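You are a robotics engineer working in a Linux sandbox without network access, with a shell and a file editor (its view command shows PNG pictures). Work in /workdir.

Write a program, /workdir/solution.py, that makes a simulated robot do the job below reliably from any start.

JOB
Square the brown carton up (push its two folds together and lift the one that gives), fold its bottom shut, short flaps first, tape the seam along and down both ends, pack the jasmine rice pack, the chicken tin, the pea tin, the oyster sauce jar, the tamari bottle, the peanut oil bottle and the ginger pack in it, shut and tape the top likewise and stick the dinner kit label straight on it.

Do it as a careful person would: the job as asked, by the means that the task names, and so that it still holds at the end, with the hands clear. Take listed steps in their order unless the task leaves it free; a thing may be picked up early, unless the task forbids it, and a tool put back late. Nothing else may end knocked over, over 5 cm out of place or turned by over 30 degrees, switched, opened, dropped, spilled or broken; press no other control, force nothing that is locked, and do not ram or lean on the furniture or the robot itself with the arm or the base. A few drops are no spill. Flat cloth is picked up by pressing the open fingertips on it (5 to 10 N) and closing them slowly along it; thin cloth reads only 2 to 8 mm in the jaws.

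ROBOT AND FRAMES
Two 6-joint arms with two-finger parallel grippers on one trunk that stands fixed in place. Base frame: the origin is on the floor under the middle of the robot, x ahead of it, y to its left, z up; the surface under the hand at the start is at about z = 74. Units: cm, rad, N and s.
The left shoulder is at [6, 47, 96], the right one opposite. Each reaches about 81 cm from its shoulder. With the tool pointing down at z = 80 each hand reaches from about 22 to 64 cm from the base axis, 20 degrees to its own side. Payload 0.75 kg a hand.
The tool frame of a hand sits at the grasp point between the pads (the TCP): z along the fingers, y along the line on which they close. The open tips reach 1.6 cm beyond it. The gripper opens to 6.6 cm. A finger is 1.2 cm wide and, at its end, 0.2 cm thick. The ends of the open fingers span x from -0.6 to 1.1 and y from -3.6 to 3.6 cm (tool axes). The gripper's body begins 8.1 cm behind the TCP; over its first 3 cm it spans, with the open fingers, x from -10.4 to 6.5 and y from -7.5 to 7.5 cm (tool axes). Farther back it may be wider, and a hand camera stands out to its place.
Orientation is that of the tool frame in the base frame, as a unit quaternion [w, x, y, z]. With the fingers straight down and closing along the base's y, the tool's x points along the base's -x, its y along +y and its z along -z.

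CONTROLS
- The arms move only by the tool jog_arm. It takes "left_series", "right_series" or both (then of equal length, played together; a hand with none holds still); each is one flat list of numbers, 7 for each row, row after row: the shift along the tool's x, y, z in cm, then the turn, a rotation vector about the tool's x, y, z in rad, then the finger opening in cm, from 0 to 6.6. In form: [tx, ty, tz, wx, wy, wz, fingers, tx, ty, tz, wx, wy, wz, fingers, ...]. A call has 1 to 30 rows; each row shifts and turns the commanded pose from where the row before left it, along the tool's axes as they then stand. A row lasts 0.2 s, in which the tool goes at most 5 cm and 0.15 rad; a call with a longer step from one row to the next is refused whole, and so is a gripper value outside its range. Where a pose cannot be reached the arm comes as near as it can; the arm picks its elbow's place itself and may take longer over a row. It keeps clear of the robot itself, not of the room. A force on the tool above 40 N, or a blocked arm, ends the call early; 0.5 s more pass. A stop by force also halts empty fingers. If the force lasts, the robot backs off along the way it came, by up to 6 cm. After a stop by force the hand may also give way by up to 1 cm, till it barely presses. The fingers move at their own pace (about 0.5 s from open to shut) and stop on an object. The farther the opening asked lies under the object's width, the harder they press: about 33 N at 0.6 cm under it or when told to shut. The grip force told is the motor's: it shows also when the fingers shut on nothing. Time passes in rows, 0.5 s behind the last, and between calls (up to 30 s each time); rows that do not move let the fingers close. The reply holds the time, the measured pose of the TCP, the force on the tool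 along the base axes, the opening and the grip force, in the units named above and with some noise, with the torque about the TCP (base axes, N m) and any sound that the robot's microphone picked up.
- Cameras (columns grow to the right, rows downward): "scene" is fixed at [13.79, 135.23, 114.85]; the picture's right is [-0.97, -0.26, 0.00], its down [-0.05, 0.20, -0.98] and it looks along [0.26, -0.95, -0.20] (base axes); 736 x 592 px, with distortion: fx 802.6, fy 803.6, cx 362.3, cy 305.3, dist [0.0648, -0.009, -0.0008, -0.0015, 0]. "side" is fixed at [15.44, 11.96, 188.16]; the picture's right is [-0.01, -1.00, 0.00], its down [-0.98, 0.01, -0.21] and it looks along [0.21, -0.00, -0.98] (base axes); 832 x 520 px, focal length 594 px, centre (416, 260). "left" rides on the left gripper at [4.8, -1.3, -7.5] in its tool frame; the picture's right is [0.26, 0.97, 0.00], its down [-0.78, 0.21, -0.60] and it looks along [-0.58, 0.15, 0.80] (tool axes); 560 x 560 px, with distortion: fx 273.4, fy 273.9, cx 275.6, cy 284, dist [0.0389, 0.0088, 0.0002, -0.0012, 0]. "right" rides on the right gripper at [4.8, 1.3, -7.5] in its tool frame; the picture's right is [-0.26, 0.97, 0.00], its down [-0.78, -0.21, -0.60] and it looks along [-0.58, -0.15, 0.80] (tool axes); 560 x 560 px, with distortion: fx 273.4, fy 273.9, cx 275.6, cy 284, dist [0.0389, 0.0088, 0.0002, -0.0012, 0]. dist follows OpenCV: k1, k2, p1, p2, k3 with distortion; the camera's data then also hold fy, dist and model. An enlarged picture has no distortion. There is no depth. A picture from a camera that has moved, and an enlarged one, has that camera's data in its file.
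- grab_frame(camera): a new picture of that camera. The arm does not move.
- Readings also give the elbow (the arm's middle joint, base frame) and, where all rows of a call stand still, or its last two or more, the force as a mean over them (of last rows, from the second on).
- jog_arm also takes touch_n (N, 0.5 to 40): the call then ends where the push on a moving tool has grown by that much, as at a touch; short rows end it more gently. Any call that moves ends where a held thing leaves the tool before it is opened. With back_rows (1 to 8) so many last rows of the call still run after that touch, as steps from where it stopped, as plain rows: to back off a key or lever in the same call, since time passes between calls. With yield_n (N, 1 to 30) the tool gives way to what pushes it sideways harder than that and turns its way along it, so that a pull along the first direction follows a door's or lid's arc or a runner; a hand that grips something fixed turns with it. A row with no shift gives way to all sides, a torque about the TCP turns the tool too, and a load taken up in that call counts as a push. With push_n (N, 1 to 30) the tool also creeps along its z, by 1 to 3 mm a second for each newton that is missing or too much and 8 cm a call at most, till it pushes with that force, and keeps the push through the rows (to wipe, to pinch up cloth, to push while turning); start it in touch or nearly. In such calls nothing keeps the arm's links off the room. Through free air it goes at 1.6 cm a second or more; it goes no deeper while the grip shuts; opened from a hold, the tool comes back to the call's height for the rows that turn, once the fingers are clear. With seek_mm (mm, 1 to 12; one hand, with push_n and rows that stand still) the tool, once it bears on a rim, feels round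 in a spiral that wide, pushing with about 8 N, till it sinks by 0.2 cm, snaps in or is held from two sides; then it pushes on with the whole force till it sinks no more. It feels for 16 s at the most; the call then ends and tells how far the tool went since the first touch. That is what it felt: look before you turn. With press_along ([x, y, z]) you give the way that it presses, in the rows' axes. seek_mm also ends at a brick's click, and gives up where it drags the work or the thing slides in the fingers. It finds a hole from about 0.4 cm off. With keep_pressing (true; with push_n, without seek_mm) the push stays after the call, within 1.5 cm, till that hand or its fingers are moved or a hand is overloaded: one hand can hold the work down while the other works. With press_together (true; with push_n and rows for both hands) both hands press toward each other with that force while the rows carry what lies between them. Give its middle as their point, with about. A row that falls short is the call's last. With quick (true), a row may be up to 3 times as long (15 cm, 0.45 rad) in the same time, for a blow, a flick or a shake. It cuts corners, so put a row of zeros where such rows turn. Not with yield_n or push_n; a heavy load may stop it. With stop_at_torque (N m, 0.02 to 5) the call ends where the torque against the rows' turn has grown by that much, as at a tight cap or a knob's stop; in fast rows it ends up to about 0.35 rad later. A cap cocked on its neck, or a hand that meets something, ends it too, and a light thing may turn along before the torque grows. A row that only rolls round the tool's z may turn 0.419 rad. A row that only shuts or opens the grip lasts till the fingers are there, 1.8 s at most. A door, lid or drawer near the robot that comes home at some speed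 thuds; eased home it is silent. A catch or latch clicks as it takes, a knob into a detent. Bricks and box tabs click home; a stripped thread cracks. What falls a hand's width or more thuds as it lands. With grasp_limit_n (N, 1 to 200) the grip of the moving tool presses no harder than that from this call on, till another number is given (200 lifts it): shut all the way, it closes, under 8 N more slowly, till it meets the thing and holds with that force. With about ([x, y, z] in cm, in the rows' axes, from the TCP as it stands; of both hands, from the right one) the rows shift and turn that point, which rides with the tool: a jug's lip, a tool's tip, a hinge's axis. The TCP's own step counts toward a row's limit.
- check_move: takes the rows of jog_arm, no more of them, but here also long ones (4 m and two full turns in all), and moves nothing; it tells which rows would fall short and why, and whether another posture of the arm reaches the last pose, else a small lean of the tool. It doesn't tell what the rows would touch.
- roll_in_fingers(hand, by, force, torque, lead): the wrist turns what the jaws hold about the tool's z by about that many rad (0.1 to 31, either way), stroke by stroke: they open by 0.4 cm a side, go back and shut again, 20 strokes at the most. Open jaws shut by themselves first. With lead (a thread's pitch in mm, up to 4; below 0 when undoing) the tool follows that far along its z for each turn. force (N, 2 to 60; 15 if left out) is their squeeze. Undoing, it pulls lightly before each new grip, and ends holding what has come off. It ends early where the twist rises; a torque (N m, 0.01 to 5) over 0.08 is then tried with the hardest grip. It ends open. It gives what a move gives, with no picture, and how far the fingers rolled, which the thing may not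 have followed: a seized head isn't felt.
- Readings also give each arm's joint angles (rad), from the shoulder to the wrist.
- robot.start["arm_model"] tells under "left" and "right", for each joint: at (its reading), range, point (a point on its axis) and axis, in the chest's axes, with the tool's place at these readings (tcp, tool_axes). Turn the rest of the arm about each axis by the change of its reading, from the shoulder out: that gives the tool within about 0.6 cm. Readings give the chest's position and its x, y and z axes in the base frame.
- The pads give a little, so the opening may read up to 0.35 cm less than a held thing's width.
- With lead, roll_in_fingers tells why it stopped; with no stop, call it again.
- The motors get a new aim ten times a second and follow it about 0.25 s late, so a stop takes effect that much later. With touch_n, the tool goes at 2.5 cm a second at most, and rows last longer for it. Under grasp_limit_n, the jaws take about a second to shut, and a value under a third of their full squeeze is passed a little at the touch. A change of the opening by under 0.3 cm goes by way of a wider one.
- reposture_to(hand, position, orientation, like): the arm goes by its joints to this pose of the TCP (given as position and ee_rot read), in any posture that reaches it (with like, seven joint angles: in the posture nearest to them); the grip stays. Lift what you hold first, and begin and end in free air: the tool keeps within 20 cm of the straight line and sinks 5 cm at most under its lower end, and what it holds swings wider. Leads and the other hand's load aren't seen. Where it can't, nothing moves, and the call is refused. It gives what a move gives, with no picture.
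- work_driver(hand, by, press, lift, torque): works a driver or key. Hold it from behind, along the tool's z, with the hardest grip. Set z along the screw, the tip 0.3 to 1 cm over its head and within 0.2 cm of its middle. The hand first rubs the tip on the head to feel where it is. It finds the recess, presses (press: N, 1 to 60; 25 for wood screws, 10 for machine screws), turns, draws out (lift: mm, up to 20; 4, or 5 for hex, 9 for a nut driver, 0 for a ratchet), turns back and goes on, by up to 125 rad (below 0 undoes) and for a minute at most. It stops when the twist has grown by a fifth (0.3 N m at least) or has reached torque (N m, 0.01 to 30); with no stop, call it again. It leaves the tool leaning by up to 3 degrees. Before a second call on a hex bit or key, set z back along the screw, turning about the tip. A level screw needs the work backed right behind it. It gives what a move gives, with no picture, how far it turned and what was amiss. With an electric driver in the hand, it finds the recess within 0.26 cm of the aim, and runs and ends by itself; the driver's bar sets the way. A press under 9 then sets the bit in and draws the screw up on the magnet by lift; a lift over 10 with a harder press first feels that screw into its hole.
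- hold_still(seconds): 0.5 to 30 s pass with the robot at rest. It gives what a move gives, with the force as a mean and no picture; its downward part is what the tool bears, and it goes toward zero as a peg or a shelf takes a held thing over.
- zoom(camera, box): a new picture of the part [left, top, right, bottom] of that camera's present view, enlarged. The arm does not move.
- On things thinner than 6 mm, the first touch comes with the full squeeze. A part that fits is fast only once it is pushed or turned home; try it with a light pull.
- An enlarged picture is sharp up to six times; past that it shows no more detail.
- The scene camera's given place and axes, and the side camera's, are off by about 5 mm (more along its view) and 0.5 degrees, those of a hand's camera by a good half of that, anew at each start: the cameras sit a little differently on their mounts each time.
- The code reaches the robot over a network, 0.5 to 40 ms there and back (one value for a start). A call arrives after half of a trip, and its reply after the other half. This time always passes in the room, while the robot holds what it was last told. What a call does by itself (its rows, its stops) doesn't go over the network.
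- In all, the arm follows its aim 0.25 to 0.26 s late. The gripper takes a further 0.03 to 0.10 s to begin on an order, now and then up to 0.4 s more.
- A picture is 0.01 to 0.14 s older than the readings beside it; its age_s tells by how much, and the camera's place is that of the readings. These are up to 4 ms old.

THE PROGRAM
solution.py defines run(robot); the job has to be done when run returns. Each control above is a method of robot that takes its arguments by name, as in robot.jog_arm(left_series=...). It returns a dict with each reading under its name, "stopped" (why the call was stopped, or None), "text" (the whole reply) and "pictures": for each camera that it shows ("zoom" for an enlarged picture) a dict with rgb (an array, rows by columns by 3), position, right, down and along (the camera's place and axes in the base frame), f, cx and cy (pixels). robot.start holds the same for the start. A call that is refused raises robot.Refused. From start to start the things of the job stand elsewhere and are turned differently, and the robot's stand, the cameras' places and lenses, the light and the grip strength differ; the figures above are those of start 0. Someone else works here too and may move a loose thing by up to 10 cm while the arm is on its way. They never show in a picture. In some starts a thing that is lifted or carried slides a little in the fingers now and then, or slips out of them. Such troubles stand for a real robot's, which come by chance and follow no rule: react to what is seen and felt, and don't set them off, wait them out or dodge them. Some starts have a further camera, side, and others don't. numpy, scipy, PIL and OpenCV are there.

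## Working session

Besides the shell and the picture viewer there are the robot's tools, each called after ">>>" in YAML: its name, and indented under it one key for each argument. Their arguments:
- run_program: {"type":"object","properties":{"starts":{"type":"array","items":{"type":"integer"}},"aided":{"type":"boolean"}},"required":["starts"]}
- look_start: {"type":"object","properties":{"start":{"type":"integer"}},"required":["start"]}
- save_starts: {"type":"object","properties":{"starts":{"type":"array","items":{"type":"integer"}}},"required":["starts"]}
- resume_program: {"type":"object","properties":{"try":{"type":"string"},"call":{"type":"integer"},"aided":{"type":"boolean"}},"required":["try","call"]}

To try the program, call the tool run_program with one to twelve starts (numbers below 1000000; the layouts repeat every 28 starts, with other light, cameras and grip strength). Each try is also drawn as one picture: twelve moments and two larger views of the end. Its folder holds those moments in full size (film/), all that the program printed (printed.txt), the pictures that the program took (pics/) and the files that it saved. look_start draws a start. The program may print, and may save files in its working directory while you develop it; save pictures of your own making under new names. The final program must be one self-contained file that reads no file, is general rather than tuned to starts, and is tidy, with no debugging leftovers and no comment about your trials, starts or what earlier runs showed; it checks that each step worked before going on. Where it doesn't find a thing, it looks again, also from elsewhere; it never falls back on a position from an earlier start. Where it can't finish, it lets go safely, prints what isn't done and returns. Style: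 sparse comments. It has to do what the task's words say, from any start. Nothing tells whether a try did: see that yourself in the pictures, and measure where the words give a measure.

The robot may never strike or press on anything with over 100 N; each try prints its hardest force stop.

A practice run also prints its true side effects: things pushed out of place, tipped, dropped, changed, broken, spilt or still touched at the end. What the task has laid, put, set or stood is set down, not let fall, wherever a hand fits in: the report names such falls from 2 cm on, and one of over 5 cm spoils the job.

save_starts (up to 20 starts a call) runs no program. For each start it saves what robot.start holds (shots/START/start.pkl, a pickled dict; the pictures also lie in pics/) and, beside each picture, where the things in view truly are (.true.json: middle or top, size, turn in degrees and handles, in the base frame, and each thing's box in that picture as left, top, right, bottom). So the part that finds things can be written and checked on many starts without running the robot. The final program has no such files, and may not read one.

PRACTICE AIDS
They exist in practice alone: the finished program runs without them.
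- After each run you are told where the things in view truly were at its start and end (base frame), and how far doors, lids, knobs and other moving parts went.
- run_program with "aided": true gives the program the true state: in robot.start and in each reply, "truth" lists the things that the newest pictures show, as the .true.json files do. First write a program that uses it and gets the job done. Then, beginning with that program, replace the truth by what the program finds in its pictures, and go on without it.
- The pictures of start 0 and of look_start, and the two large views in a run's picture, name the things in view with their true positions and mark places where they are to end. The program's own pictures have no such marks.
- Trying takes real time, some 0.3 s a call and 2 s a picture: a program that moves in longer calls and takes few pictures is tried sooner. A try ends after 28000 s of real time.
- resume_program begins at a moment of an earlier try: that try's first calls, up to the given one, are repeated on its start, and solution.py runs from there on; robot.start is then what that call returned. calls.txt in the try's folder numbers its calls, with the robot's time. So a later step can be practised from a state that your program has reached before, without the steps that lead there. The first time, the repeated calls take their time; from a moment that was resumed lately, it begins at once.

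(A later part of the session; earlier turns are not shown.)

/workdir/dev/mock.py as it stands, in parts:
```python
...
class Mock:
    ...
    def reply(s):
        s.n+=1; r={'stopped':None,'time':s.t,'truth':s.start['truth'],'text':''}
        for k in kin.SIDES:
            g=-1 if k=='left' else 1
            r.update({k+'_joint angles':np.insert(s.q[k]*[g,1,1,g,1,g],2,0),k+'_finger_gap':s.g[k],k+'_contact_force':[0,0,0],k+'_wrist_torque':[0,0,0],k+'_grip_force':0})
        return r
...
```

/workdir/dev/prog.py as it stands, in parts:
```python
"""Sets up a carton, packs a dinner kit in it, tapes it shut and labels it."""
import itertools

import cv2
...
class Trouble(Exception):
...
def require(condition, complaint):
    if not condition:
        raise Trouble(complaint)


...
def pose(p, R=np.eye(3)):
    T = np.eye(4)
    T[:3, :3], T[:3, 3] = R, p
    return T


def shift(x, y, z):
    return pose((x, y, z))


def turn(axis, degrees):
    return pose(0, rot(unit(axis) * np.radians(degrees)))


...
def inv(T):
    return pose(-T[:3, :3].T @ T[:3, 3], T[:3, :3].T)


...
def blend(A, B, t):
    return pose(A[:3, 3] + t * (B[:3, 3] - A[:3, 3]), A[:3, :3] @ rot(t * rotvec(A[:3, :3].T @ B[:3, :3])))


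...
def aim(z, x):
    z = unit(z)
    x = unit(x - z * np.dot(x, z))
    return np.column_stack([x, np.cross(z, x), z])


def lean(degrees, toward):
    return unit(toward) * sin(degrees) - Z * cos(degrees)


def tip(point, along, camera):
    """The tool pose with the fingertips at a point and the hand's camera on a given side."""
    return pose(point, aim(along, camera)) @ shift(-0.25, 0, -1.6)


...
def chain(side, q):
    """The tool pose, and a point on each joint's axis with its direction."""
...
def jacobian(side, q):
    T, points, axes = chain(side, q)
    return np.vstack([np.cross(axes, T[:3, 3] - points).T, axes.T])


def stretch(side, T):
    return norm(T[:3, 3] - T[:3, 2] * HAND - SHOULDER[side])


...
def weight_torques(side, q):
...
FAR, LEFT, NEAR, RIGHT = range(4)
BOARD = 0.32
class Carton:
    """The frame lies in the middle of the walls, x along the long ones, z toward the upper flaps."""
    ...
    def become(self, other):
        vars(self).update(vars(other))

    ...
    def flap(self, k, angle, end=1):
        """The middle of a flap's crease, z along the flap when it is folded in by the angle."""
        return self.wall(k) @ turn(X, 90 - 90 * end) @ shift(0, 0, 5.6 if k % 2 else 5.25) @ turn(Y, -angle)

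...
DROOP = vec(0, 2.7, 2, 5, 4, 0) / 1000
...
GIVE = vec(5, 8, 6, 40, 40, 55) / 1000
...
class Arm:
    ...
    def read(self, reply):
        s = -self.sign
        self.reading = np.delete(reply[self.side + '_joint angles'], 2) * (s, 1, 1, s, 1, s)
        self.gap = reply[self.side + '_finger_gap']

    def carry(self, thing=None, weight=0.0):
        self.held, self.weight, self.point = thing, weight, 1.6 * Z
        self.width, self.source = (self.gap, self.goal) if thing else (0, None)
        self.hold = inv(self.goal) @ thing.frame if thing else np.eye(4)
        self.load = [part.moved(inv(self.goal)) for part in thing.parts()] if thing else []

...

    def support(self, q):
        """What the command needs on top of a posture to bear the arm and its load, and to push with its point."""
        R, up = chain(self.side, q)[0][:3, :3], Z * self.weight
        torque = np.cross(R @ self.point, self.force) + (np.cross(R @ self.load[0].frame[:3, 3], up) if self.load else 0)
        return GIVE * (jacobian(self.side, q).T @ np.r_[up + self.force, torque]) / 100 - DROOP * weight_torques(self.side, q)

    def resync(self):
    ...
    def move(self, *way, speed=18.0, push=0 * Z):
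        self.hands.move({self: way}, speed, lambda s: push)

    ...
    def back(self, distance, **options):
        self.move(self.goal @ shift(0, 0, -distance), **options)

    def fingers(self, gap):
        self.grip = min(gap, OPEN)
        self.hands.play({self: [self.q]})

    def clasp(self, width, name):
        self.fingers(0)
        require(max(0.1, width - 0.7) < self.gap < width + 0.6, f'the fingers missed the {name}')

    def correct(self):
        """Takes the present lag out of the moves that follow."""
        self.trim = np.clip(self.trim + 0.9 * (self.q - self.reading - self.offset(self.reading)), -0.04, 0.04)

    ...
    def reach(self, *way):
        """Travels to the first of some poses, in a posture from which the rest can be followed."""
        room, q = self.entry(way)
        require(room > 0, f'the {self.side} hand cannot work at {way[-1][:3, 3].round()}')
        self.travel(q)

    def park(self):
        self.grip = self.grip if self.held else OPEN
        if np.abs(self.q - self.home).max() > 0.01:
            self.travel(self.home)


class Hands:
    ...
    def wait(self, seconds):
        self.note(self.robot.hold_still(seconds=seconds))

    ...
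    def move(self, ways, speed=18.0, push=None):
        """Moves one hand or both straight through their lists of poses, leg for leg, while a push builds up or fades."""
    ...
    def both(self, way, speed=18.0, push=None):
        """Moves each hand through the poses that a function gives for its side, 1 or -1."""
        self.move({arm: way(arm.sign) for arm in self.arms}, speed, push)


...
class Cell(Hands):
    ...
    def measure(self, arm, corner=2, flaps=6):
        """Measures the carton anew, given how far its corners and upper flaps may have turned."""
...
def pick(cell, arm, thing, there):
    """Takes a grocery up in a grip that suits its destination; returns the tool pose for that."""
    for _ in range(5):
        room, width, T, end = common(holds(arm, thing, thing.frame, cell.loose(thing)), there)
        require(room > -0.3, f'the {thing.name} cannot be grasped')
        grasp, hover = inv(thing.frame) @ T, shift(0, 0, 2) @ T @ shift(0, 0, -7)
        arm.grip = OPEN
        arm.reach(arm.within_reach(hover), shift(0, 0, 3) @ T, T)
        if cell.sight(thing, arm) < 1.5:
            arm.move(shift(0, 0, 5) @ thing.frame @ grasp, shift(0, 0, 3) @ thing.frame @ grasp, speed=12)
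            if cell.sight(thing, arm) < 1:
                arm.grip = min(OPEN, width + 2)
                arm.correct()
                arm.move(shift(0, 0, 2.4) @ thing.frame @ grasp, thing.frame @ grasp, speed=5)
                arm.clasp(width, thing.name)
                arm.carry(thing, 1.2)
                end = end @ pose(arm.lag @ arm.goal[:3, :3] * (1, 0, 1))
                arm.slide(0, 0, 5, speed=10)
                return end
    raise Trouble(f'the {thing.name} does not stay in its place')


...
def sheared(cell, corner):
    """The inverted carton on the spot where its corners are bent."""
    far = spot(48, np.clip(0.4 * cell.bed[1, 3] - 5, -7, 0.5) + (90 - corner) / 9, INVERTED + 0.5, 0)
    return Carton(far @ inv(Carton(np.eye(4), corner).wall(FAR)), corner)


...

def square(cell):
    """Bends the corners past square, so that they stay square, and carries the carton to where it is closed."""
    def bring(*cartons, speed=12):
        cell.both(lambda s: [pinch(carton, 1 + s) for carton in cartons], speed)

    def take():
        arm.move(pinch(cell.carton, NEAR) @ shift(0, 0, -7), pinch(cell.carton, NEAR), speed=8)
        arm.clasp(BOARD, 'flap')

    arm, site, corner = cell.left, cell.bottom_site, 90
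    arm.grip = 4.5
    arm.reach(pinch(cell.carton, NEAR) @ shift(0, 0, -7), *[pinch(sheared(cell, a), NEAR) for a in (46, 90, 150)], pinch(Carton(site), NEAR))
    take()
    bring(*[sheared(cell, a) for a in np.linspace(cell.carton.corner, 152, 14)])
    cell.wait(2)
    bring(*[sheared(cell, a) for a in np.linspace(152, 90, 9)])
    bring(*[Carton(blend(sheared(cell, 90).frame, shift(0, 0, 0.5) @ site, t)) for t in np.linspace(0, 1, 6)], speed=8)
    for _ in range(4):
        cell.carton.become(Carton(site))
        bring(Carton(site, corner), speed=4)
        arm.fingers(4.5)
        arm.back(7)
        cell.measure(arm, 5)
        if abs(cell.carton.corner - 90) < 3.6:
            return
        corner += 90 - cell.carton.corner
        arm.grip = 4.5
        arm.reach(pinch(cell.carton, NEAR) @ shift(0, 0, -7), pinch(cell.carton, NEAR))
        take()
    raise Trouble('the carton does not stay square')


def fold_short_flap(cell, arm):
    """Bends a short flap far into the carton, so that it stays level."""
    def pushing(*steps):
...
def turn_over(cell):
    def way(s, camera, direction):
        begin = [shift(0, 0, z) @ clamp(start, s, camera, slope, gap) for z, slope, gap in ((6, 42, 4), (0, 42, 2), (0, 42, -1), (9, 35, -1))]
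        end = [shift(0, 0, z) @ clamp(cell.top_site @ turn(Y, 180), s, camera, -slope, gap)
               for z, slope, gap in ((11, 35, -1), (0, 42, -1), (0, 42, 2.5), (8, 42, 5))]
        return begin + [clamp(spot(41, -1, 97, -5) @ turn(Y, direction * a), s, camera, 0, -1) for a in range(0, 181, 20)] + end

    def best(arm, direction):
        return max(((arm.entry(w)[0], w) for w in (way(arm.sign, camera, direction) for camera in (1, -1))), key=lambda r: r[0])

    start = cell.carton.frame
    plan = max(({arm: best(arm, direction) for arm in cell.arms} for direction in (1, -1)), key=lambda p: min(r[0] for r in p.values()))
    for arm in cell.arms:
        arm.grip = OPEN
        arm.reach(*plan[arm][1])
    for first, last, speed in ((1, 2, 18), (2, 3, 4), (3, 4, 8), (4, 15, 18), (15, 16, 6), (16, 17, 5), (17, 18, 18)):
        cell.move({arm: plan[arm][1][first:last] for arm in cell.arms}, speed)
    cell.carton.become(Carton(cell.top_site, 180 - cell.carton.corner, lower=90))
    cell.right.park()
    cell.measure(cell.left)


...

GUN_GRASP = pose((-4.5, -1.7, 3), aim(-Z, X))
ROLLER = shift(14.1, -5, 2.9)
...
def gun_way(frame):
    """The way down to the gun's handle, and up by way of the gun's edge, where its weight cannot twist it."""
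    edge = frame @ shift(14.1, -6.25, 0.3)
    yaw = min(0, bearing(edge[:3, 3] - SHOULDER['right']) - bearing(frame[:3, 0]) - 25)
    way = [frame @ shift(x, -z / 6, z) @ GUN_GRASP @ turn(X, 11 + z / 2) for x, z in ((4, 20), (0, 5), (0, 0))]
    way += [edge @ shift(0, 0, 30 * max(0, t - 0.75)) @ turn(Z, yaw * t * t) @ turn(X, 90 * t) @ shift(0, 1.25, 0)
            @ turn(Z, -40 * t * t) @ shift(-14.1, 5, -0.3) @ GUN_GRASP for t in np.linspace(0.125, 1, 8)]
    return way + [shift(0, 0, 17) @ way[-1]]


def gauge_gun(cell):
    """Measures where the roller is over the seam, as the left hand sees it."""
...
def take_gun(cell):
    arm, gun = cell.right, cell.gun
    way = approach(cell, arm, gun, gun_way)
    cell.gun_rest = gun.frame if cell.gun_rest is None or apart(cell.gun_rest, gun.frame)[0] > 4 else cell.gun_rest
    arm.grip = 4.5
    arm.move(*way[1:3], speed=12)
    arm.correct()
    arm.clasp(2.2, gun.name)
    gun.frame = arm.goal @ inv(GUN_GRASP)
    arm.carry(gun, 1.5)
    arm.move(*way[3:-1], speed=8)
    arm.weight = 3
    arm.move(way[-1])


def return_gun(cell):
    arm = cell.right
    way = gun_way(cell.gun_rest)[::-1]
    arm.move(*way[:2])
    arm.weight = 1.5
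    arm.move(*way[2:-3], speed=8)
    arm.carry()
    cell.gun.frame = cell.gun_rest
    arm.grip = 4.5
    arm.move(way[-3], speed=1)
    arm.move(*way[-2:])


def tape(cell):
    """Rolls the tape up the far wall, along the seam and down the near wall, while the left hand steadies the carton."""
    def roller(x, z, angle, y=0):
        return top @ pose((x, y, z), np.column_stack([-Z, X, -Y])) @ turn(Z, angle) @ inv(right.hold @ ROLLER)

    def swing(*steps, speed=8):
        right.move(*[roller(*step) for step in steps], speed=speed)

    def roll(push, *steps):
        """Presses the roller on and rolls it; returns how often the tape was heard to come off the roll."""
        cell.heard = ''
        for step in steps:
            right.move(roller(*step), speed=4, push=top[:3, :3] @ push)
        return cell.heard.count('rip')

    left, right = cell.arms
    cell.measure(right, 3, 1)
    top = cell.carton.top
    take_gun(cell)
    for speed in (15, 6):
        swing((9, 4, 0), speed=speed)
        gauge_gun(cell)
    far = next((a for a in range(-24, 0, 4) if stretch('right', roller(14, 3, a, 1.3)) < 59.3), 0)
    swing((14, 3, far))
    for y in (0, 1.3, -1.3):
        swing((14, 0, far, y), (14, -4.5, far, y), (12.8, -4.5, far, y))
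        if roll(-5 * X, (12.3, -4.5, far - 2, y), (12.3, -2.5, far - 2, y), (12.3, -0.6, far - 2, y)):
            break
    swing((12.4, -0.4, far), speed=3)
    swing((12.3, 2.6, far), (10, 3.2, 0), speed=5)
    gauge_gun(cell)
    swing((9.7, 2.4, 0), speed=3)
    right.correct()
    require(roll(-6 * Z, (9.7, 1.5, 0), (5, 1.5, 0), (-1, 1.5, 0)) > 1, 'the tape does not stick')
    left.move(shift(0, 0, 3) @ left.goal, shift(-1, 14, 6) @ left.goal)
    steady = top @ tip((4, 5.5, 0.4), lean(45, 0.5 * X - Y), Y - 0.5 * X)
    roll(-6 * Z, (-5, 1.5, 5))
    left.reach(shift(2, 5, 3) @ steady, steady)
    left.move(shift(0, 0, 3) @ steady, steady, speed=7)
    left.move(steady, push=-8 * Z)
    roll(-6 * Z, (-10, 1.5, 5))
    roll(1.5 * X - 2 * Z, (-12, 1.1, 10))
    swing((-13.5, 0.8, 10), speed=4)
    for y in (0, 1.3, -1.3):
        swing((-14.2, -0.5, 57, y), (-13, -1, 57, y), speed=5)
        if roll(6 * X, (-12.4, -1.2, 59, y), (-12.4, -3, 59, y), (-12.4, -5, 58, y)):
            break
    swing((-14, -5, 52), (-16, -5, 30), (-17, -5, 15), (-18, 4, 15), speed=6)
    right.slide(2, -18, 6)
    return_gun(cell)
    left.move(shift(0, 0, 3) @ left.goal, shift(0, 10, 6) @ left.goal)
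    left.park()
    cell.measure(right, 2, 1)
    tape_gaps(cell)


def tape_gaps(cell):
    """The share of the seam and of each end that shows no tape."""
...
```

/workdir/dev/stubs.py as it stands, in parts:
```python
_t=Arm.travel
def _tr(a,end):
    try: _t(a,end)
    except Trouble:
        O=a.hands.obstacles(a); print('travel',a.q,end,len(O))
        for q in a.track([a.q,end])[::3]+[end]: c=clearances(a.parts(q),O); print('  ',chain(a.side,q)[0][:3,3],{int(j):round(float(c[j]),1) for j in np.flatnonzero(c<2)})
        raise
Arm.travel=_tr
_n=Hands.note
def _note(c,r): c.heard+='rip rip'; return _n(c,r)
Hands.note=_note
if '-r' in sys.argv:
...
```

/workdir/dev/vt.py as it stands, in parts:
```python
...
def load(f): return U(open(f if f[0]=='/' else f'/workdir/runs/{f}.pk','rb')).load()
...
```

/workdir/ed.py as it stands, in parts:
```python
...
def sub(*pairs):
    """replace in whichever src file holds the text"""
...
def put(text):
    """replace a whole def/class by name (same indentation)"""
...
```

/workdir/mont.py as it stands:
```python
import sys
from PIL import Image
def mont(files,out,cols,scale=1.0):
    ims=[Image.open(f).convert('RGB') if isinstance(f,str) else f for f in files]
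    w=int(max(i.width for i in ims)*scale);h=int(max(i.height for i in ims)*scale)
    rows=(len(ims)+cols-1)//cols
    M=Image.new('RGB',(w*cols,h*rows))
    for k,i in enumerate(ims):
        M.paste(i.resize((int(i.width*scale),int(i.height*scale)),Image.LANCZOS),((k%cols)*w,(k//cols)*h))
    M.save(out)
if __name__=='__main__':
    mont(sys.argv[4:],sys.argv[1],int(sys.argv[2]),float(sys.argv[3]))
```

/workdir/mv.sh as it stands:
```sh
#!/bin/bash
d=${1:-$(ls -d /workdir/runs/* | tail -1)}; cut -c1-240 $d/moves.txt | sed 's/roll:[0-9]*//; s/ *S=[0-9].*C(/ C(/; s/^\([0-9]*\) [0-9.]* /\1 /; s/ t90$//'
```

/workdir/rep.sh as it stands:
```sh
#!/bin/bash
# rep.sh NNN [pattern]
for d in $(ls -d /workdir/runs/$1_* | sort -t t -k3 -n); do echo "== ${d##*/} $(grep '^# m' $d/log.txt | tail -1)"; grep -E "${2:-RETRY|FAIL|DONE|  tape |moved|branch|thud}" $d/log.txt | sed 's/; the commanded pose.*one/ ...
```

```bash
cd /workdir; ./rep.sh 060 | cut -c1-200; ./rep.sh 064 | cut -c1-200; ./rep.sh 070 | cut -c1-200
```

```text
== 060_start0 # m1 call 74 t 115 real 174 find everything
  sight 140 q0.71 moved inf ging(0.1,-0.4)-1
  sight 149 q0.40 moved inf ging(0.1,-0.4)-1
  sight 158 q0.31 moved inf ging(0.1,-0.3)-2
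  sight 167 q0.33 moved inf ging(0.1,-0.3)-2
  sight 176 q0.29 moved inf ging(0.2,-0.4)-2
FAIL 1 make room Trouble('the ginger pack does not stay in its place') [('attempt', 1611), ('make_room', 1218), ('make_handy', 1130), ('set_aside', 1120), ('pick', 1075)]
== 060_start3 # m13 call 345 t 621 real 996 pack the pea tin
FAIL 13 pack the oyster sauce jar Trouble('stopped in row 4 (left hand): the held thing left the tool') [('place', 1079), ('reach', 546), ('travel', 540), ('play', 586), ('require', 21)]
== 060_start4 # m3 call 131 t 179 real 254 lay the carton ready
FAIL 3 open the carton Trouble('the carton did not open') [('attempt', 1611), ('open_up', 1269), ('require', 21)]
== 060_start7 # m2 call 159 t 209 real 307 make room
FAIL 2 lay the carton ready Trouble('stopped in row 4 (right hand): the force on the tool passed its limit at 43 N') [('slide_to_bed', 1234), ('both', 603), ('move', 599), ('play', 586), ('require', 2
== 060_start14 # m1 call 117 t 199 real 310 find everything
  sight 144 q0.23 moved inf chic(0.3,0.5)
  sight 156 q0.24 moved inf chic(0.2,0.6)
  sight 168 q0.25 moved inf chic(0.2,0.6)
  sight 180 q0.29 moved inf chic(0.1,0.6)
  sight 192 q0.25 moved inf chic(0.3,0.5)
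FAIL 1 make room Trouble('the chicken tin does not stay in its place') [('attempt', 1611), ('make_room', 1218), ('make_handy', 1130), ('set_aside', 1120), ('pick', 1075)]
== 060_start26 # m3 call 154 t 218 real 325 lay the carton ready
  sight 100 q0.13 moved inf pea (0.2,0.3)
  sight 112 q0.11 moved inf pea (0.1,0.4)
FAIL 3 open the carton Trouble('the carton did not open') [('attempt', 1611), ('open_up', 1269), ('require', 21)]
== 064_start0 # m7 call 243 t 400 real 623 fold the bottom
  RETRY 126 something slipped out of the fingers [('make_room', 1235), ('make_handy', 1144), ('set_aside', 1134), ('pick', 1086)]
FAIL 7 tape the bottom Trouble('the carton does not look as it should') [('attempt', 1666), ('tape', 1562), ('measure', 1024)]
== 064_start2 # m7 call 221 t 384 real 596 fold the bottom
FAIL 7 tape the bottom Trouble('the carton does not look as it should') [('attempt', 1666), ('tape', 1562), ('measure', 1024)]
== 064_start3 # m5 call 238 t 347 real 530 stand it up
  RETRY 169 something slipped out of the fingers [('make_room', 1235), ('make_handy', 1144), ('set_aside', 1134), ('place', 1092)]
  sight 180 q0.37 moved inf ging(-0.3,0.4)-2
  sight 183 q0.45 moved 1.2 ging(0.5,-0.1)2
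FAIL 5 square it Trouble('the carton is not square') [('attempt', 1666), ('square', 1325), ('require', 21)]
== 064_start4 # m7 call 203 t 351 real 565 fold the bottom
FAIL 7 tape the bottom Trouble('the carton does not look as it should') [('attempt', 1666), ('tape', 1562), ('measure', 1024)]
== 064_start5 # m7 call 259 t 423 real 650 fold the bottom
  RETRY 113 something slipped out of the fingers [('make_room', 1235), ('make_handy', 1144), ('set_aside', 1134), ('place', 1092)]
  sight 118 q0.71 moved 1.4 oyst(0.2,-0.1)
FAIL 7 tape the bottom Trouble('the carton does not look as it should') [('attempt', 1666), ('tape', 1562), ('measure', 1024)]
== 064_start7 # m3 call 205 t 291 real 447 lay the carton ready
  RETRY 199 the flat carton does not slide [('slide_to_bed', 1256)]
  RETRY 222 the carton did not open [('open_up', 1285)]
  RETRY 241 the carton did not open [('open_up', 1285)]
  RETRY 260 the carton did not open [('open_up', 1285)]
FAIL 3 open the carton Trouble('the carton did not open') [('attempt', 1666), ('open_up', 1285), ('require', 21)]
== 064_start9 # m1 call 75 t 121 real 190 find everything
  sight 102 q0.21 moved inf oyst(0.0,0.3)
   -- 140 {'heard': 'thud'}
  RETRY 140 something slipped out of the fingers [('make_room', 1235), ('make_handy', 1144), ('set_aside', 1134), ('place', 1092)]
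  RETRY 193 the peanut oil bottle is not to be seen [('make_room', 1235), ('make_handy', 1144), ('set_aside', 1134), ('pick', 1077), ('sight', 1000), ('find', 993)]
  RETRY 246 the peanut oil bottle is not to be seen [('make_room', 1235), ('make_handy', 1144), ('set_aside', 1134), ('pick', 1077), ('sight', 1000), ('find', 993)]
FAIL 1 make room Trouble('the peanut oil bottle is not to be seen') [('make_handy', 1144), ('set_aside', 1134), ('pick', 1077), ('sight', 1000), ('find', 993)]
== 064_start14 # m7 call 225 t 403 real 628 fold the bottom
FAIL 7 tape the bottom Trouble('the right hand cannot reach [ 60. -10. 108.]') [('roll', 1531), ('move', 481), ('move', 610), ('solve', 445), ('require', 21)]
== 064_start16 # m8 call 364 t 598 real 928 tape the bottom
  RETRY 159 there is no room for the carton [('make_room', 1239)]
  sight 164 q0.45 moved 1.2 ging(-1.1,-0.8)1
  RETRY 229 the flat carton does not slide [('slide_to_bed', 1256)]
  tape 000200213400305521656 014434434 000000000 1
FAIL 8 turn the carton over Trouble('the left hand cannot work at [45. 12. 92.]') [('attempt', 1666), ('turn_over', 1399), ('reach', 550), ('require', 21)]
== 064_start20 # m1 call 74 t 119 real 187 find everything
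   -- 99 {'heard': 'thud'}
  RETRY 99 something slipped out of the fingers [('make_room', 1235), ('make_handy', 1144), ('set_aside', 1134), ('place', 1092)]
  sight 110 q0.10 moved inf chic(-0.2,-0.2) TILT4
  RETRY 148 the fingers missed the tamari bottle [('make_room', 1235), ('make_handy', 1144), ('set_aside', 1134), ('pick', 1083)]
  RETRY 160 the fingers missed the tamari bottle [('make_room', 1235), ('make_handy', 1144), ('set_aside', 1134), ('pick', 1083)]
FAIL 1 make room Trouble('the fingers missed the tamari bottle') [('make_handy', 1144), ('set_aside', 1134), ('pick', 1083), ('clasp', 495), ('require', 21)]
== 064_start21 # m7 call 228 t 396 real 606 fold the bottom
FAIL 7 tape the bottom Trouble('the carton does not look as it should') [('attempt', 1666), ('tape', 1562), ('measure', 1024)]
== 064_start26 # m4 call 162 t 240 real 372 open the carton
   branch 167 [0.7 0.8 0.6 0.6 1.3 2.2] [1.1 0.4 1.  1.5 0.  0.3]
FAIL 4 stand it up Trouble('right hand out of reach, approached as far as the arm can') [('stand_up', 1299), ('reach', 551), ('travel', 545), ('play', 596), ('require', 21)]
== 070_start3 # m5 call 216 t 311 real 719 stand it up
FAIL 5 square it Trouble('the carton does not look as it should') [('attempt', 1724), ('square', 1349), ('measure', 1033)]
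== 070_start6 # m5 call 175 t 267 real 611 stand it up
FAIL 5 square it Trouble('the carton does not look as it should') [('attempt', 1724), ('square', 1349), ('measure', 1033)]
== 070_start7 # m9 call 326 t 537 real 1348 make room for packing
  RETRY 166 stopped in row 5 (right hand): the force on the tool passed its limit at 40 N (the reading [('slide_to_bed', 1272)]
  tape 300067787988868887999 000000333 999999600 2
FAIL 9 turn the carton over Trouble('stopped in row 10 (right hand): the force on the tool passed its limit at 40 N') [('attempt', 1724), ('turn_over', 1436), ('move', 621), ('play', 605), ('require',
== 070_start8 # m7 call 219 t 381 real 924 fold the bottom
FAIL 7 tape the bottom Trouble('the tape does not stick') [('attempt', 1724), ('tape', 1601), ('require', 20)]
== 070_start16 # m7 call 247 t 414 real 917 fold the bottom
FAIL 7 tape the bottom Trouble('right hand out of reach, approached as far as the arm can') [('slide', 489), ('move', 486), ('move', 621), ('play', 605), ('require', 20)]
== 070_start26 # m7 call 217 t 370 real 832 fold the bottom
   branch 278 [ 0.8 -0.6  2.2 -2.  -0.4  1.8] [ 1.1 -0.4  2.1  0.5  0.  -0.7]
FAIL 7 tape the bottom Trouble('right hand out of reach, approached as far as the arm can') [('slide', 489), ('move', 486), ('move', 621), ('play', 605), ('require', 20)]
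```

```bash
cd /workdir; for x in "060_start3 36[0-9]" "064_start0 12[3-7]" "064_start3 16[6-9]" "064_start5 11[0-3]" "064_start9 1(3[7-9]|40)" "064_start20 9[6-9]" "064_start20 14[3-8]"; do set -- $x; echo == $1; ./mv.sh runs/$1 | grep -E "^ *(!! )?$2 " | cut -c1-200 | sed 's/make_room:[0-9]* make_handy:[0-9]* set_aside:[0-9]* //; s/ C(.*//'; done; ./mv.sh runs/060_start3 | tail -6 | cut -c1-200; ls runs/064_start9 | grep -v '^p0\|^v_'; ls runs/064_start9/pics | head -5
```

```text
== 060_start3
== 064_start0
124 pick:1082 | l (53.9,32.7,81.7) e(-0.0,-0.1,0.0) F[3, -2, 4] g4.22
125 pick:1083 | l (54.0,32.7,81.7) e(0.1,-0.1,-0.0) F[7, -2, 10] g2.15
126 pick:1086 | l (53.9,32.7,86.6) e(0.0,-0.1,-0.1) F[-1, 2, -5] g0.01
== 064_start3
166 pick:1082 | l (53.2,25.6,79.8) e(-0.1,-0.0,0.1) F[3, -2, 4] g6.62
167 pick:1083 | l (53.1,25.7,79.7) e(-0.1,0.0,-0.0) F[2, -1, 7] g4.28
168 pick:1086 | l (53.2,25.6,84.4) e(-0.1,-0.0,-0.3) F[0, -1, -6] g4.28
  !! 169 stopped in row 8 (left hand): the held thing left the tool; the commanded pose is now the measured one
169 place:1092 | l (39.3,12.9,90.1) e(0.0,0.0,0.0) F[-7, 6, 1] g0.01
== 064_start5
110 pick:1082 | l (32.8,16.1,80.3) e(-0.0,-0.1,-0.0) F[1, -1, 3] g5.99
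111 pick:1083 | l (32.8,16.2,80.2) e(-0.1,-0.0,-0.1) F[1, -1, 9] g4.08
112 pick:1086 | l (33.0,16.1,85.3) e(0.1,-0.1,-0.0) F[0, 1, -6] g4.1
  !! 113 stopped in row 4 (left hand): the held thing left the tool; the commanded pose is now the measured one
113 place:1092 | l (33.7,21.8,85.7) e(0.0,0.0,0.0) F[-5, 5, 0] g0.0
== 064_start9
137 pick:1082 | l (40.7,23.3,81.8) e(-0.0,0.0,0.1) F[3, -1, 4] g4.16
138 pick:1083 | l (40.7,23.3,81.7) e(-0.0,0.0,-0.0) F[-3, 2, 4] g2.18
139 pick:1086 | l (40.8,23.4,86.6) e(0.1,0.1,-0.1) F[-1, 1, -6] g2.18
140 place:1092 | l (54.8,35.8,87.2) e(0.2,0.3,0.5) F[-12, 3, -1] g0.0 
== 064_start20
96 pick:1082 | l (58.2,9.3,80.0) e(0.1,-0.2,0.4) F[3, -2, 2] g6.59
97 pick:1083 | l (58.3,9.3,80.0) e(0.1,-0.2,0.4) F[-4, 4, 5] g5.28
98 pick:1086 | l (58.1,9.5,84.0) e(-0.0,-0.0,-0.7) F[0, 1, -7] g5.28
  !! 99 stopped in row 8 (left hand): the held thing left the tool; the commanded pose is now the measured one
99 place:1092 | l (57.2,13.2,99.3) e(0.0,0.0,0.0) F[-11, 9, -3] g0.03
== 064_start20
144 pick:1078 | l (41.9,32.6,84.7) e(-0.1,-0.0,-1.0) F[1, 0, 4] g6.58
147 pick:1082 | l (41.9,32.7,82.5) e(-0.1,0.0,-0.2) F[2, -1, 4] g4.17
148 pick:1083 | l (41.9,32.7,82.4) e(-0.0,0.1,-0.3) F[-3, 2, 5] g2.87
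355 pack:1144 pick:1069 | l (56.4,45.9,80.5) e(-0.1,0.1,-0.0) F[0, 0, 4] g6.0  C(42.3,6.4,79.7) y-24
356 pack:1144 pick:1070 | l (56.4,46.1,80.6) e(-0.1,0.2,-0.0) F[3, 1, 9] g4.05  C(42.3,6.4,79.7) y-24
357 pack:1144 pick:1073 | l (56.6,46.1,85.4) e(0.1,0.3,-0.1) F[0, 1, -5] g4.12  C(42.3,6.4,79.7) y-24
  !! 358 stopped in row 4 (left hand): the held thing left the tool; the commanded pose is now the measured one
358 pack:1144 place:1079 | l (57.4,46.1,90.4) e(0.0,0.0,0.0) F[-2, 1, 2] g0.0  C(42.3,6.4,79.7) y-24
FAIL 13 pack the oyster sauce jar Trouble('stopped in row 4 (left hand): the held thing left the tool; the commanded pose is now the measured one') [('place', 1079), ('reach', 546), ('travel', 540), (
calls.txt
film
film.png
log.txt
m1.pk
moves.txt
pics
printed.txt
solution.py
000_left.json
000_left.png
000_right.json
000_right.png
000_scene.json
```

```bash
cd /workdir; ./mv.sh runs/070_start7 | grep -E "turn_over|!!" | cut -c1-220; ./mv.sh runs/060_start3 | grep -E "turn_over|!!" | cut -c1-220; cat dev/dry2.py
```

```text
  !! 166 stopped in row 5 (right hand): the force on the tool passed its limit at 40 N (the readings are from after the stop); the commanded pose is now the measured one
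327 turn_over:1434 | l (44.2,6.2,91.8) e(-0.5,-0.4,-0.1) F[-10, 5, -1] g6.61 C(43.1,1.3,87.6) y160
328 turn_over:1434 | r (35.1,-19.3,91.7) e(-0.3,-0.1,-0.1) F[3, 0, 2] g6.58 C(43.1,1.3,87.6) y160
329 turn_over:1436 | l (43.6,4.4,85.6) e(-0.5,-0.4,-0.2) F[2, 0, 3] g6.61 | r (35.9,-17.5,85.6) e(-0.3,-0.1,-0.2) F[-5, -5, 2] g6.58 C(43.1,1.3,87.6) y160
330 turn_over:1436 | l (44.1,2.8,85.8) e(1.1,0.9,-0.1) F[-11, 26, 8] g6.61 | r (37.5,-15.5,85.5) e(0.3,-1.0,-0.3) F[-13, -23, 11] g6.58 C(44.0,1.3,87.6) y159
331 turn_over:1436 | l (43.9,3.0,93.2) e(0.8,1.0,-1.5) F[1, 11, -7] g6.61 | r (37.3,-15.5,94.0) e(0.2,-1.0,-0.7) F[-3, -10, -4] g6.58 C(43.9,1.5,95.3) y160 t87
333 turn_over:1436 | l (43.9,8.4,94.1) e(1.1,1.1,-0.4) F[-8, 16, 0] g6.61 | r (35.0,-10.1,93.2) e(-0.1,-0.8,-1.3) F[-3, -12, -5] g6.58 C(43.5,6.7,90.1) y-24 t94
  !! 334 stopped in row 10 (right hand): the force on the tool passed its limit at 40 N (the readings are from after the stop); the commanded pose is now the measured one
334 turn_over:1436 | l (44.0,8.5,83.9) e(0.0,0.0,0.0) F[-2, 3, 1] g6.61 | r (35.1,-9.9,84.0) e(0.0,0.0,0.0) F[0, 0, 1] g6.58 C(43.5,6.7,79.7) y-24
FAIL 9 turn the carton over Trouble('stopped in row 10 (right hand): the force on the tool passed its limit at 40 N (the readings are from after the stop); the commanded pose is now the measured one') [('attempt', 1724),
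266 turn_over:1382 | l (46.2,4.7,92.2) e(-0.0,0.0,0.3) F[-10, 6, 0] g6.63 C(43.5,-0.6,87.6) y151
267 turn_over:1382 | r (32.9,-19.2,91.5) e(-0.2,0.2,-0.4) F[1, -1, 3] g6.57 C(43.5,-0.6,87.6) y151
268 turn_over:1384 | l (45.1,2.9,86.0) e(-0.2,0.0,0.1) F[2, 0, 3] g6.63 | r (33.8,-17.7,85.6) e(-0.3,0.0,-0.3) F[-5, -5, 3] g6.57 C(43.5,-0.6,87.6) y151
269 turn_over:1384 | l (44.9,1.4,86.0) e(1.1,1.1,0.1) F[-8, 19, 5] g6.63 | r (35.3,-15.3,85.5) e(-0.2,-0.2,-0.3) F[-13, -18, 9] g6.57 C(44.2,-0.3,87.6) y150
270 turn_over:1384 | l (45.1,1.6,93.6) e(1.2,1.3,-1.2) F[4, 8, -5] g6.63 | r (35.4,-15.4,93.8) e(-0.1,-0.2,-0.9) F[-5, -7, -5] g6.57 C(44.3,-0.1,95.4) y151 t87
272 turn_over:1384 | l (43.7,8.5,94.3) e(0.9,1.3,-0.3) F[-7, 15, -1] g6.63 | r (35.2,-9.9,93.2) e(0.1,-0.6,-1.3) F[-2, -13, -6] g6.53 C(43.2,6.5,90.4) y-26 t95
273 turn_over:1384 | l (43.7,8.7,83.6) e(0.8,1.5,-0.1) F[4, 14, 10] g6.63 | r (34.9,-9.4,83.5) e(-0.3,-0.2,-0.2) F[-14, -21, 13] g6.58 C(43.2,6.4,79.7) y-26
274 turn_over:1384 | l (44.0,10.5,83.5) e(-0.3,0.1,-0.2) F[2, -1, 0] g6.63 | r (33.4,-12.3,83.2) e(-0.3,0.1,-0.5) F[6, 7, -5] g6.57 C(42.9,6.2,79.7) y-25
275 turn_over:1384 | l (45.2,12.7,91.2) e(-0.2,0.1,-0.5) F[1, 0, -5] g6.63 | r (32.4,-14.6,91.2) e(-0.2,0.1,-0.5) F[7, 6, -2] g6.57 C(42.9,6.2,79.7) y-25
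276 turn_over:1386 | r (33.7,-41.6,107.7) e(-0.2,0.4,0.1) F[1, 0, -6] g6.57 C(42.9,6.2,79.7) y-25
277 turn_over:1387 measure:1002 look:906 | l (30.3,0.7,105.7) e(-0.2,-0.1,0.3) F[-3, 7, -2] g6.63 C(42.9,6.2,79.7) y-25
  !! 358 stopped in row 4 (left hand): the held thing left the tool; the commanded pose is now the measured one
"""kinematic dry run of the whole job with perception stubbed: python3 dev/dry2.py [-v] starts"""
from vt import *
import prog,layouts,traceback
from mock import Mock
V='-v' in sys.argv; N=next((int(a[2:]) for a in sys.argv if a[:2]=='-n'),99); tiles=[]

def plot(c,k,F0):
    z=3.4; im=np.full((230,400,3),255,np.uint8); px=lambda p:np.int32(np.stack([210-z*np.array(p)[...,1],230-z*(np.array(p)[...,0]-14)],-1))
    def poly(p): return cv2.convexHull(px(apply(p.frame,p.half*([(cos(a),sin(a),s) for a in range(0,360,30) for s in(-1,1)] if p.curved else list(itertools.product((-1,1),repeat=3))))))
    for p in F0[1]:
        if clearance([p],[block((0,-99,70),(99,99,83))])<0: cv2.fillConvexPoly(im,poly(p),(235,225,210))
    cv2.polylines(im,[px([[c.front,-60],[c.front,c.edge],[90,c.edge]])],False,(0,0,0))
    for p in F0[2]: cv2.polylines(im,[poly(p)],True,(160,90,0))
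    for i,(t,F) in enumerate(zip(c.things,F0[0])):
        for p in t.parts(): cv2.polylines(im,[poly(p)],True,(0,130,0))
        cv2.line(im,px(F[:2,3]),px(t.frame[:2,3]),(255,0,0)); cv2.putText(im,str(i),px(F[:2,3])+(-4,4),0,.4,(0,0,255))
    cv2.putText(im,str(k),(370,20),0,.6,(0,0,0)); im[-1]=im[:,-1]=0; tiles.append(im); sheet(tiles,min(4,len(tiles)))

def fake_survey(c):
    T=layouts.load(c.robot.k); t=T['brown carton']; c.carton=Carton.lying(*t['centre'][:2],t['yaw']+90)
    for a in c.arms: a.park()
    for a in c.arms*('-s' in sys.argv): c.overview(a); c.tour(a,apply(c.carton.bed,(0,-8,0)))
    for th in c.groceries: th.frame=tpose(T,th.name) if th.name in T else spot(60,30,74,0)
    c.feeder.frame=tpose(T,'dinner kit label'); x,y=c.feeder.frame[:2,3]; c.gun.frame=spot(x-22,y-3,74,0); c.unseen=[]
    c.edge=max(y+84,max(th.frame[1,3] for th in c.groceries)+4); c.front=min(31.5,max(21.5,x-43))
    f=f'/workdir/data/lay{c.robot.k}.pkl'
    if os.path.exists(f):
        d=pickle.load(open(f,'rb')); c.edge,c.front=d['edge'],d['front']
        for th in c.things: th.frame=d[th.name]
prog.survey=fake_survey
class P:
    def __init__(s,a): s.place=a.at@MOUNT[a.side]; s.rgb=0; V and 'tape_gaps' in str(traceback.extract_stack()) and print('eye',apply(inv(a.hands.carton.top),s.place[:3,3]))
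    hsv=project=lambda s,x:x
    pick=lambda s,i,x:x
def pic(c,a,*k): c.wait(.5); c.robot.pics+=1; return P(a)
Cell.picture=pic
Cell.sight=lambda c,t,a:(pic(c,a),0)[1]
prog.fit=lambda P,b,g,*a:(vec(*g),1,100)
Arm.clasp=lambda a,w,n:a.fingers(w)
_r=Arm.reach
def reach(a,*way):
    r=a.entry(way)[0]
    if r<(.05 if V else 0):
        print('room %.2f'%r,traceback.extract_stack()[-2][1:3],a.side)
        for T in way*bool(r<=0): print('   %.1f'%stretch(a.side,T),postures(a.side,T)[:1])
    _r(a,*way)
Arm.reach=reach
exec(open('/workdir/dev/stubs.py').read())
for k in map(int,[a for a in sys.argv[1:] if a[0]!='-']):
    m=Mock(k); m.k=k; c=Cell(m); o=f'{k}:'; t0=time.time(); W={}
    def watch():
        L,R=(arm_parts(s,m.q[s],m.g[s]) for s in SIDES); loose=[p for t in c.things if all(t is not a.held and (t.frame is None or norm(t.frame[:2,3]-m.T[a.side][:2,3])>(5 if t in c.groceries else 12)) for a in c.arms) for p in t.parts()]
        for n,g in(('hh',clearance(L,R)),('plat',clearance(L+R,FURNITURE[:1])),('thing',clearance(L+R,loose))): W[n]=min(W.get(n,(9,0)),(g,[x.lineno for x in traceback.extract_stack()[1:3]]))
    if V: m.watch=watch
    for n,f in list(steps(c))[:N]:
        t=m.t; W.clear()
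        if n=='make room': choose_sites(c); F0=[t.frame for t in c.things],workroom(c),c.carton.parts()
        try: f(c)
        except Trouble as e: o+=f' FAIL {n}: {e} '+str([(x.name,x.lineno) for x in traceback.extract_tb(e.__traceback__)[1:-1]]); break
        o+=f' {m.t-t:.0f}'+''.join(f'[{n} {a} {b:.1f} {l}]' for a,(b,l) in W.items() if b<(0 if a=='thing' else .7))
    plot(c,k,F0); print(o,f'| {m.t:.0f}s {m.n} calls {m.pics} pics cpu {time.time()-t0:.0f}',flush=True)
```

```bash
cd /workdir; cat dev/stubs.py; grep -n "grip_force\|finger_gap" dev/mock.py; cat > /tmp/e.py <<'EOF'
import sys; sys.path.insert(0,'/workdir')
from ed import *
sub("        self.gap = reply[self.side + '_finger_gap']", "        self.gap, self.squeeze = reply[self.side + '_finger_gap'], reply[self.side + '_grip_force']")
# square
put('''
def pinch(carton, k, off=0.0):
    return carton.flap(k, carton.upper[k]) @ tip((off, -2, 6.05), lean(45, Y), Y if k == FAR else -Y)
''')
put('''
def square(cell):
    """Bends the corners past square, so that they stay square, and carries the carton to where it is closed."""
    def bring(*cartons, speed=12):
        cell.both(lambda s: [pinch(carton, 1 + s) for carton in cartons], speed)

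    def take(*later):
        way = [pinch(cell.carton, NEAR, off) @ shift(0, 0, -back) for off, back in ((0.5, 7), (0.5, 1.2), (0, 1.2), (0, 0))]
        arm.grip = 3.4
        arm.reach(*way, *[pinch(carton, NEAR) for carton in later])
        arm.move(*way[:2], speed=8)
        arm.grip = 1.4
        arm.move(way[2], speed=1)
        arm.move(way[3], speed=4)
        arm.clasp(BOARD, 'flap')

    arm, site, corner = cell.left, cell.bottom_site, 90
    take(*[sheared(cell, a) for a in (46, 90, 150)], Carton(site))
    bring(*[sheared(cell, a) for a in np.linspace(cell.carton.corner, 152, 14)])
    cell.wait(2)
    bring(*[sheared(cell, a) for a in np.linspace(152, 90, 9)])
    bring(*[Carton(blend(sheared(cell, 90).frame, shift(0, 0, 0.5) @ site, t)) for t in np.linspace(0, 1, 6)], speed=8)
    for _ in range(4):
        cell.carton.become(Carton(site))
        bring(Carton(site, corner), speed=4)
        arm.fingers(4.5)
        arm.back(7)
        cell.measure(arm, 5)
        if abs(cell.carton.corner - 90) < 3.6:
            return
        corner += 90 - cell.carton.corner
        take()
    raise Trouble('the carton does not stay square')
''')
# flip
sub("((11, 35, -1), (0, 42, -1), (0, 42, 2.5), (8, 42, 5))", "((11, 35, -1), (3, 41, -0.8), (0.3, 42, -0.4), (0.3, 42, 2.5), (8, 42, 5))",
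"""    for first, last, speed in ((1, 2, 18), (2, 3, 4), (3, 4, 8), (4, 15, 18), (15, 16, 6), (16, 17, 5), (17, 18, 18)):
        cell.move({arm: plan[arm][1][first:last] for arm in cell.arms}, speed)
""", """    for leg in ((1, 2, 18), (2, 3, 4), (3, 4, 8), (4, 15, 18)):
        follow(*leg)
    with contextlib.suppress(Trouble):
        follow(15, 17, 6)
    follow(17, 18, 5)
    follow(18, 19, 18)
""", """    start = cell.carton.frame
    plan =""", """    def follow(first, last, speed):
        cell.move({arm: plan[arm][1][first:last] for arm in cell.arms}, speed)

    start = cell.carton.frame
    plan =""", "import itertools\n", "import contextlib\nimport itertools\n")
# tape
sub("GUN_GRASP = pose((-4.5, -1.7, 3), aim(-Z, X))", "GUN_GRASP = pose((-3.3, -1.7, 2.3), aim(-Z, X))",
"for x, z in ((4, 20), (0, 5), (0, 0))]", "for x, z in ((3, 20), (-1.2, 5), (-1.2, 0), (0, 0))]",
"""    arm.correct()
    arm.clasp(2.2, gun.name)""", """    arm.correct()
    arm.grip = 3.2
    arm.move(way[3], speed=3)
    arm.clasp(2.2, gun.name)""",
"""    arm.carry(gun, 1.5)
    arm.move(*way[3:-1], speed=8)
    arm.weight = 3
""", """    arm.carry(gun, 2)
    arm.move(*way[4:-1], speed=8)
    arm.weight = 4
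""")
put('''
def return_gun(cell):
    arm = cell.right
    way = gun_way(cell.gun_rest)[::-1]
    arm.reach(*way)
    arm.move(way[1])
    arm.weight = 2
    arm.move(*way[2:-4], speed=8)
    arm.carry()
    cell.gun.frame = cell.gun_rest
    arm.grip = 4.5
    arm.move(way[-3], speed=2)
    arm.move(*way[-2:])
''')
put('''
def tape(cell):
    """Rolls the tape up the far wall, along the seam and down the near wall, while the left hand steadies the carton."""
    def roller(x, z, angle, y=0):
        return top @ pose((x, y, z), np.column_stack([-Z, X, -Y])) @ turn(Z, angle) @ inv(right.hold @ ROLLER)

    def near(x, z, y=0):
        return x, z, next((a for a in range(78, 54, -2) if roller(x, z, a)[2, 3] > 92.8), 54), y

    def swing(*steps, speed=8):
        right.move(*[roller(*step) for step in steps], speed=speed)

    def roll(push, *steps):
        """Rolls under a push, with the hand turned on as far as the gun yields; returns how often the tape was heard."""
        cell.heard, push = '', top[:3, :3] @ push
        for T in [roller(*step) for step in steps]:
            twist = right.moment(T, push) @ T[:3, 2] / right.squeeze
            right.move(T @ turn(Z, np.interp(twist, (-4.2, -2.7, 2.7, 4.2), (-15, -4, 4, 15))), speed=4, push=push)
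        return cell.heard.count('rip')

    left, right = cell.arms
    cell.measure(right, 3, 1)
    top = cell.carton.top
    take_gun(cell)
    for speed in (15, 6):
        swing((9, 4, 0), speed=speed)
        gauge_gun(cell)
    far = next((a for a in range(-40, 0, 4) if stretch('right', roller(14, 3, a, 1.3)) < 59.3), 0)
    swing((14, 3, far))
    for y in (0, 1.3, -1.3):
        swing((14, 0, far, y), (14, -5, far, y), (12.8, -5, far, y))
        if roll(-5.5 * X, *[(12.3, z, far, y) for z in (-5, -2.8, -0.6)]):
            break
    swing((12.4, -0.4, far), speed=3)
    swing((12.3, 2.6, far), (10, 3.2, 0), (9.7, 2.4, 0), speed=5)
    right.correct()
    require(roll(-8 * Z, (9.7, 1.3, 0), (5, 1.3, 0), (-1, 1.3, 0)) > 1, 'the tape does not stick')
    left.move(shift(0, 0, 3) @ left.goal, shift(-1, 14, 6) @ left.goal)
    steady = top @ tip((4, 5.5, 0.4), lean(45, 0.5 * X - Y), Y - 0.5 * X)
    roll(-8 * Z, (-5, 1.2, 5))
    left.reach(shift(2, 5, 3) @ steady, steady)
    left.move(shift(0, 0, 3) @ steady, steady, speed=7)
    left.move(steady, push=-8 * Z)
    roll(-8 * Z, (-10, 1.2, 5))
    roll(1.5 * X - 2 * Z, (-12, 1.1, 10))
    swing((-13.5, 0.8, 10), speed=4)
    for y in (0, 1.3, -1.3):
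        swing(near(-14.2, -0.3, y), near(-13, -0.8, y), speed=5)
        if roll(6 * X, *[near(-12.3, z, y) for z in (-1, -3.2, -5.5)]):
            break
    swing((-14, -5, 52), (-16, -5, 30), (-17, -5, 15), (-18, 5, 15), speed=6)
    return_gun(cell)
    left.move(shift(0, 0, 3) @ left.goal, shift(0, 10, 6) @ left.goal)
    left.park()
    cell.measure(right, 2, 1)
    tape_gaps(cell)
''')
put('''
    def support(self, q):
        """What the command needs on top of a posture to bear the arm and its load, and to push with its point."""
        wrench = np.r_[self.weight * Z + self.force, self.moment(chain(self.side, q)[0], self.force)]
        return GIVE * (jacobian(self.side, q).T @ wrench) / 100 - DROOP * weight_torques(self.side, q)
''')
sub("    def support(self, q):", '''    def moment(self, T, force):
        centre = self.load[0].frame[:3, 3] if self.load else Z
        return np.cross(T[:3, :3] @ self.point, force) + np.cross(T[:3, :3] @ centre, self.weight * Z)

    def support(self, q):''')
EOF
python3 /tmp/e.py
```

```text
_t=Arm.travel
def _tr(a,end):
    try: _t(a,end)
    except Trouble:
        O=a.hands.obstacles(a); print('travel',a.q,end,len(O))
        for q in a.track([a.q,end])[::3]+[end]: c=clearances(a.parts(q),O); print('  ',chain(a.side,q)[0][:3,3],{int(j):round(float(c[j]),1) for j in np.flatnonzero(c<2)})
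        raise
Arm.travel=_tr
_n=Hands.note
def _note(c,r): c.heard+='rip rip'; return _n(c,r)
Hands.note=_note
if '-r' in sys.argv:
    _p=prog.place
    def _pl(a,T,r): t=a.held; _p(a,T,r); print('placed',a.side,t.name,t.frame[:2,3])
    prog.place=_pl
    _f=prog.free_spots
    def _fs(c,t,a):
        r=_f(c,t,a); h=holds(c.left,t,t.frame,c.loose(t)); print('  spots',t.name,len(r),'here %.1f'%common(h,h)[0],[f[:2,3].tolist() for f in r[:5]]); return r
    prog.free_spots=_fs
14:            r.update({k+'_joint angles':np.insert(s.q[k]*[g,1,1,g,1,g],2,0),k+'_finger_gap':s.g[k],k+'_contact_force':[0,0,0],k+'_wrist_torque':[0,0,0],k+'_grip_force':0})
```

```bash
cd /workdir; ls runs/064_start20/v_* | tr '\n' ' '; python3 mont.py v/a.jpg 3 0.7 runs/064_start20/v_014[3-9]*.jpg runs/064_start20/v_015[0-9]*.jpg
```

```text
runs/064_start20/v_0078_jasm.jpg runs/064_start20/v_0081_jasm.jpg runs/064_start20/v_0092_chic.jpg runs/064_start20/v_0095_chic.jpg runs/064_start20/v_0100_retry.jpg runs/064_start20/v_0110_chic.jpg runs/064_start20/v_0113_chic.jpg runs/064_start20/v_0116_chic.jpg runs/064_start20/v_0128_oyst.jpg runs/064_start20/v_0131_oyst.jpg runs/064_start20/v_0143_tama.jpg runs/064_start20/v_0146_tama.jpg runs/064_start20/v_0149_retry.jpg runs/064_start20/v_0155_tama.jpg runs/064_start20/v_0158_tama.jpg runs/064_start20/v_0161_retry.jpg runs/064_start20/v_0167_tama.jpg runs/064_start20/v_0170_tama.jpg runs/064_start20/v_0173_fail.jpg 
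```

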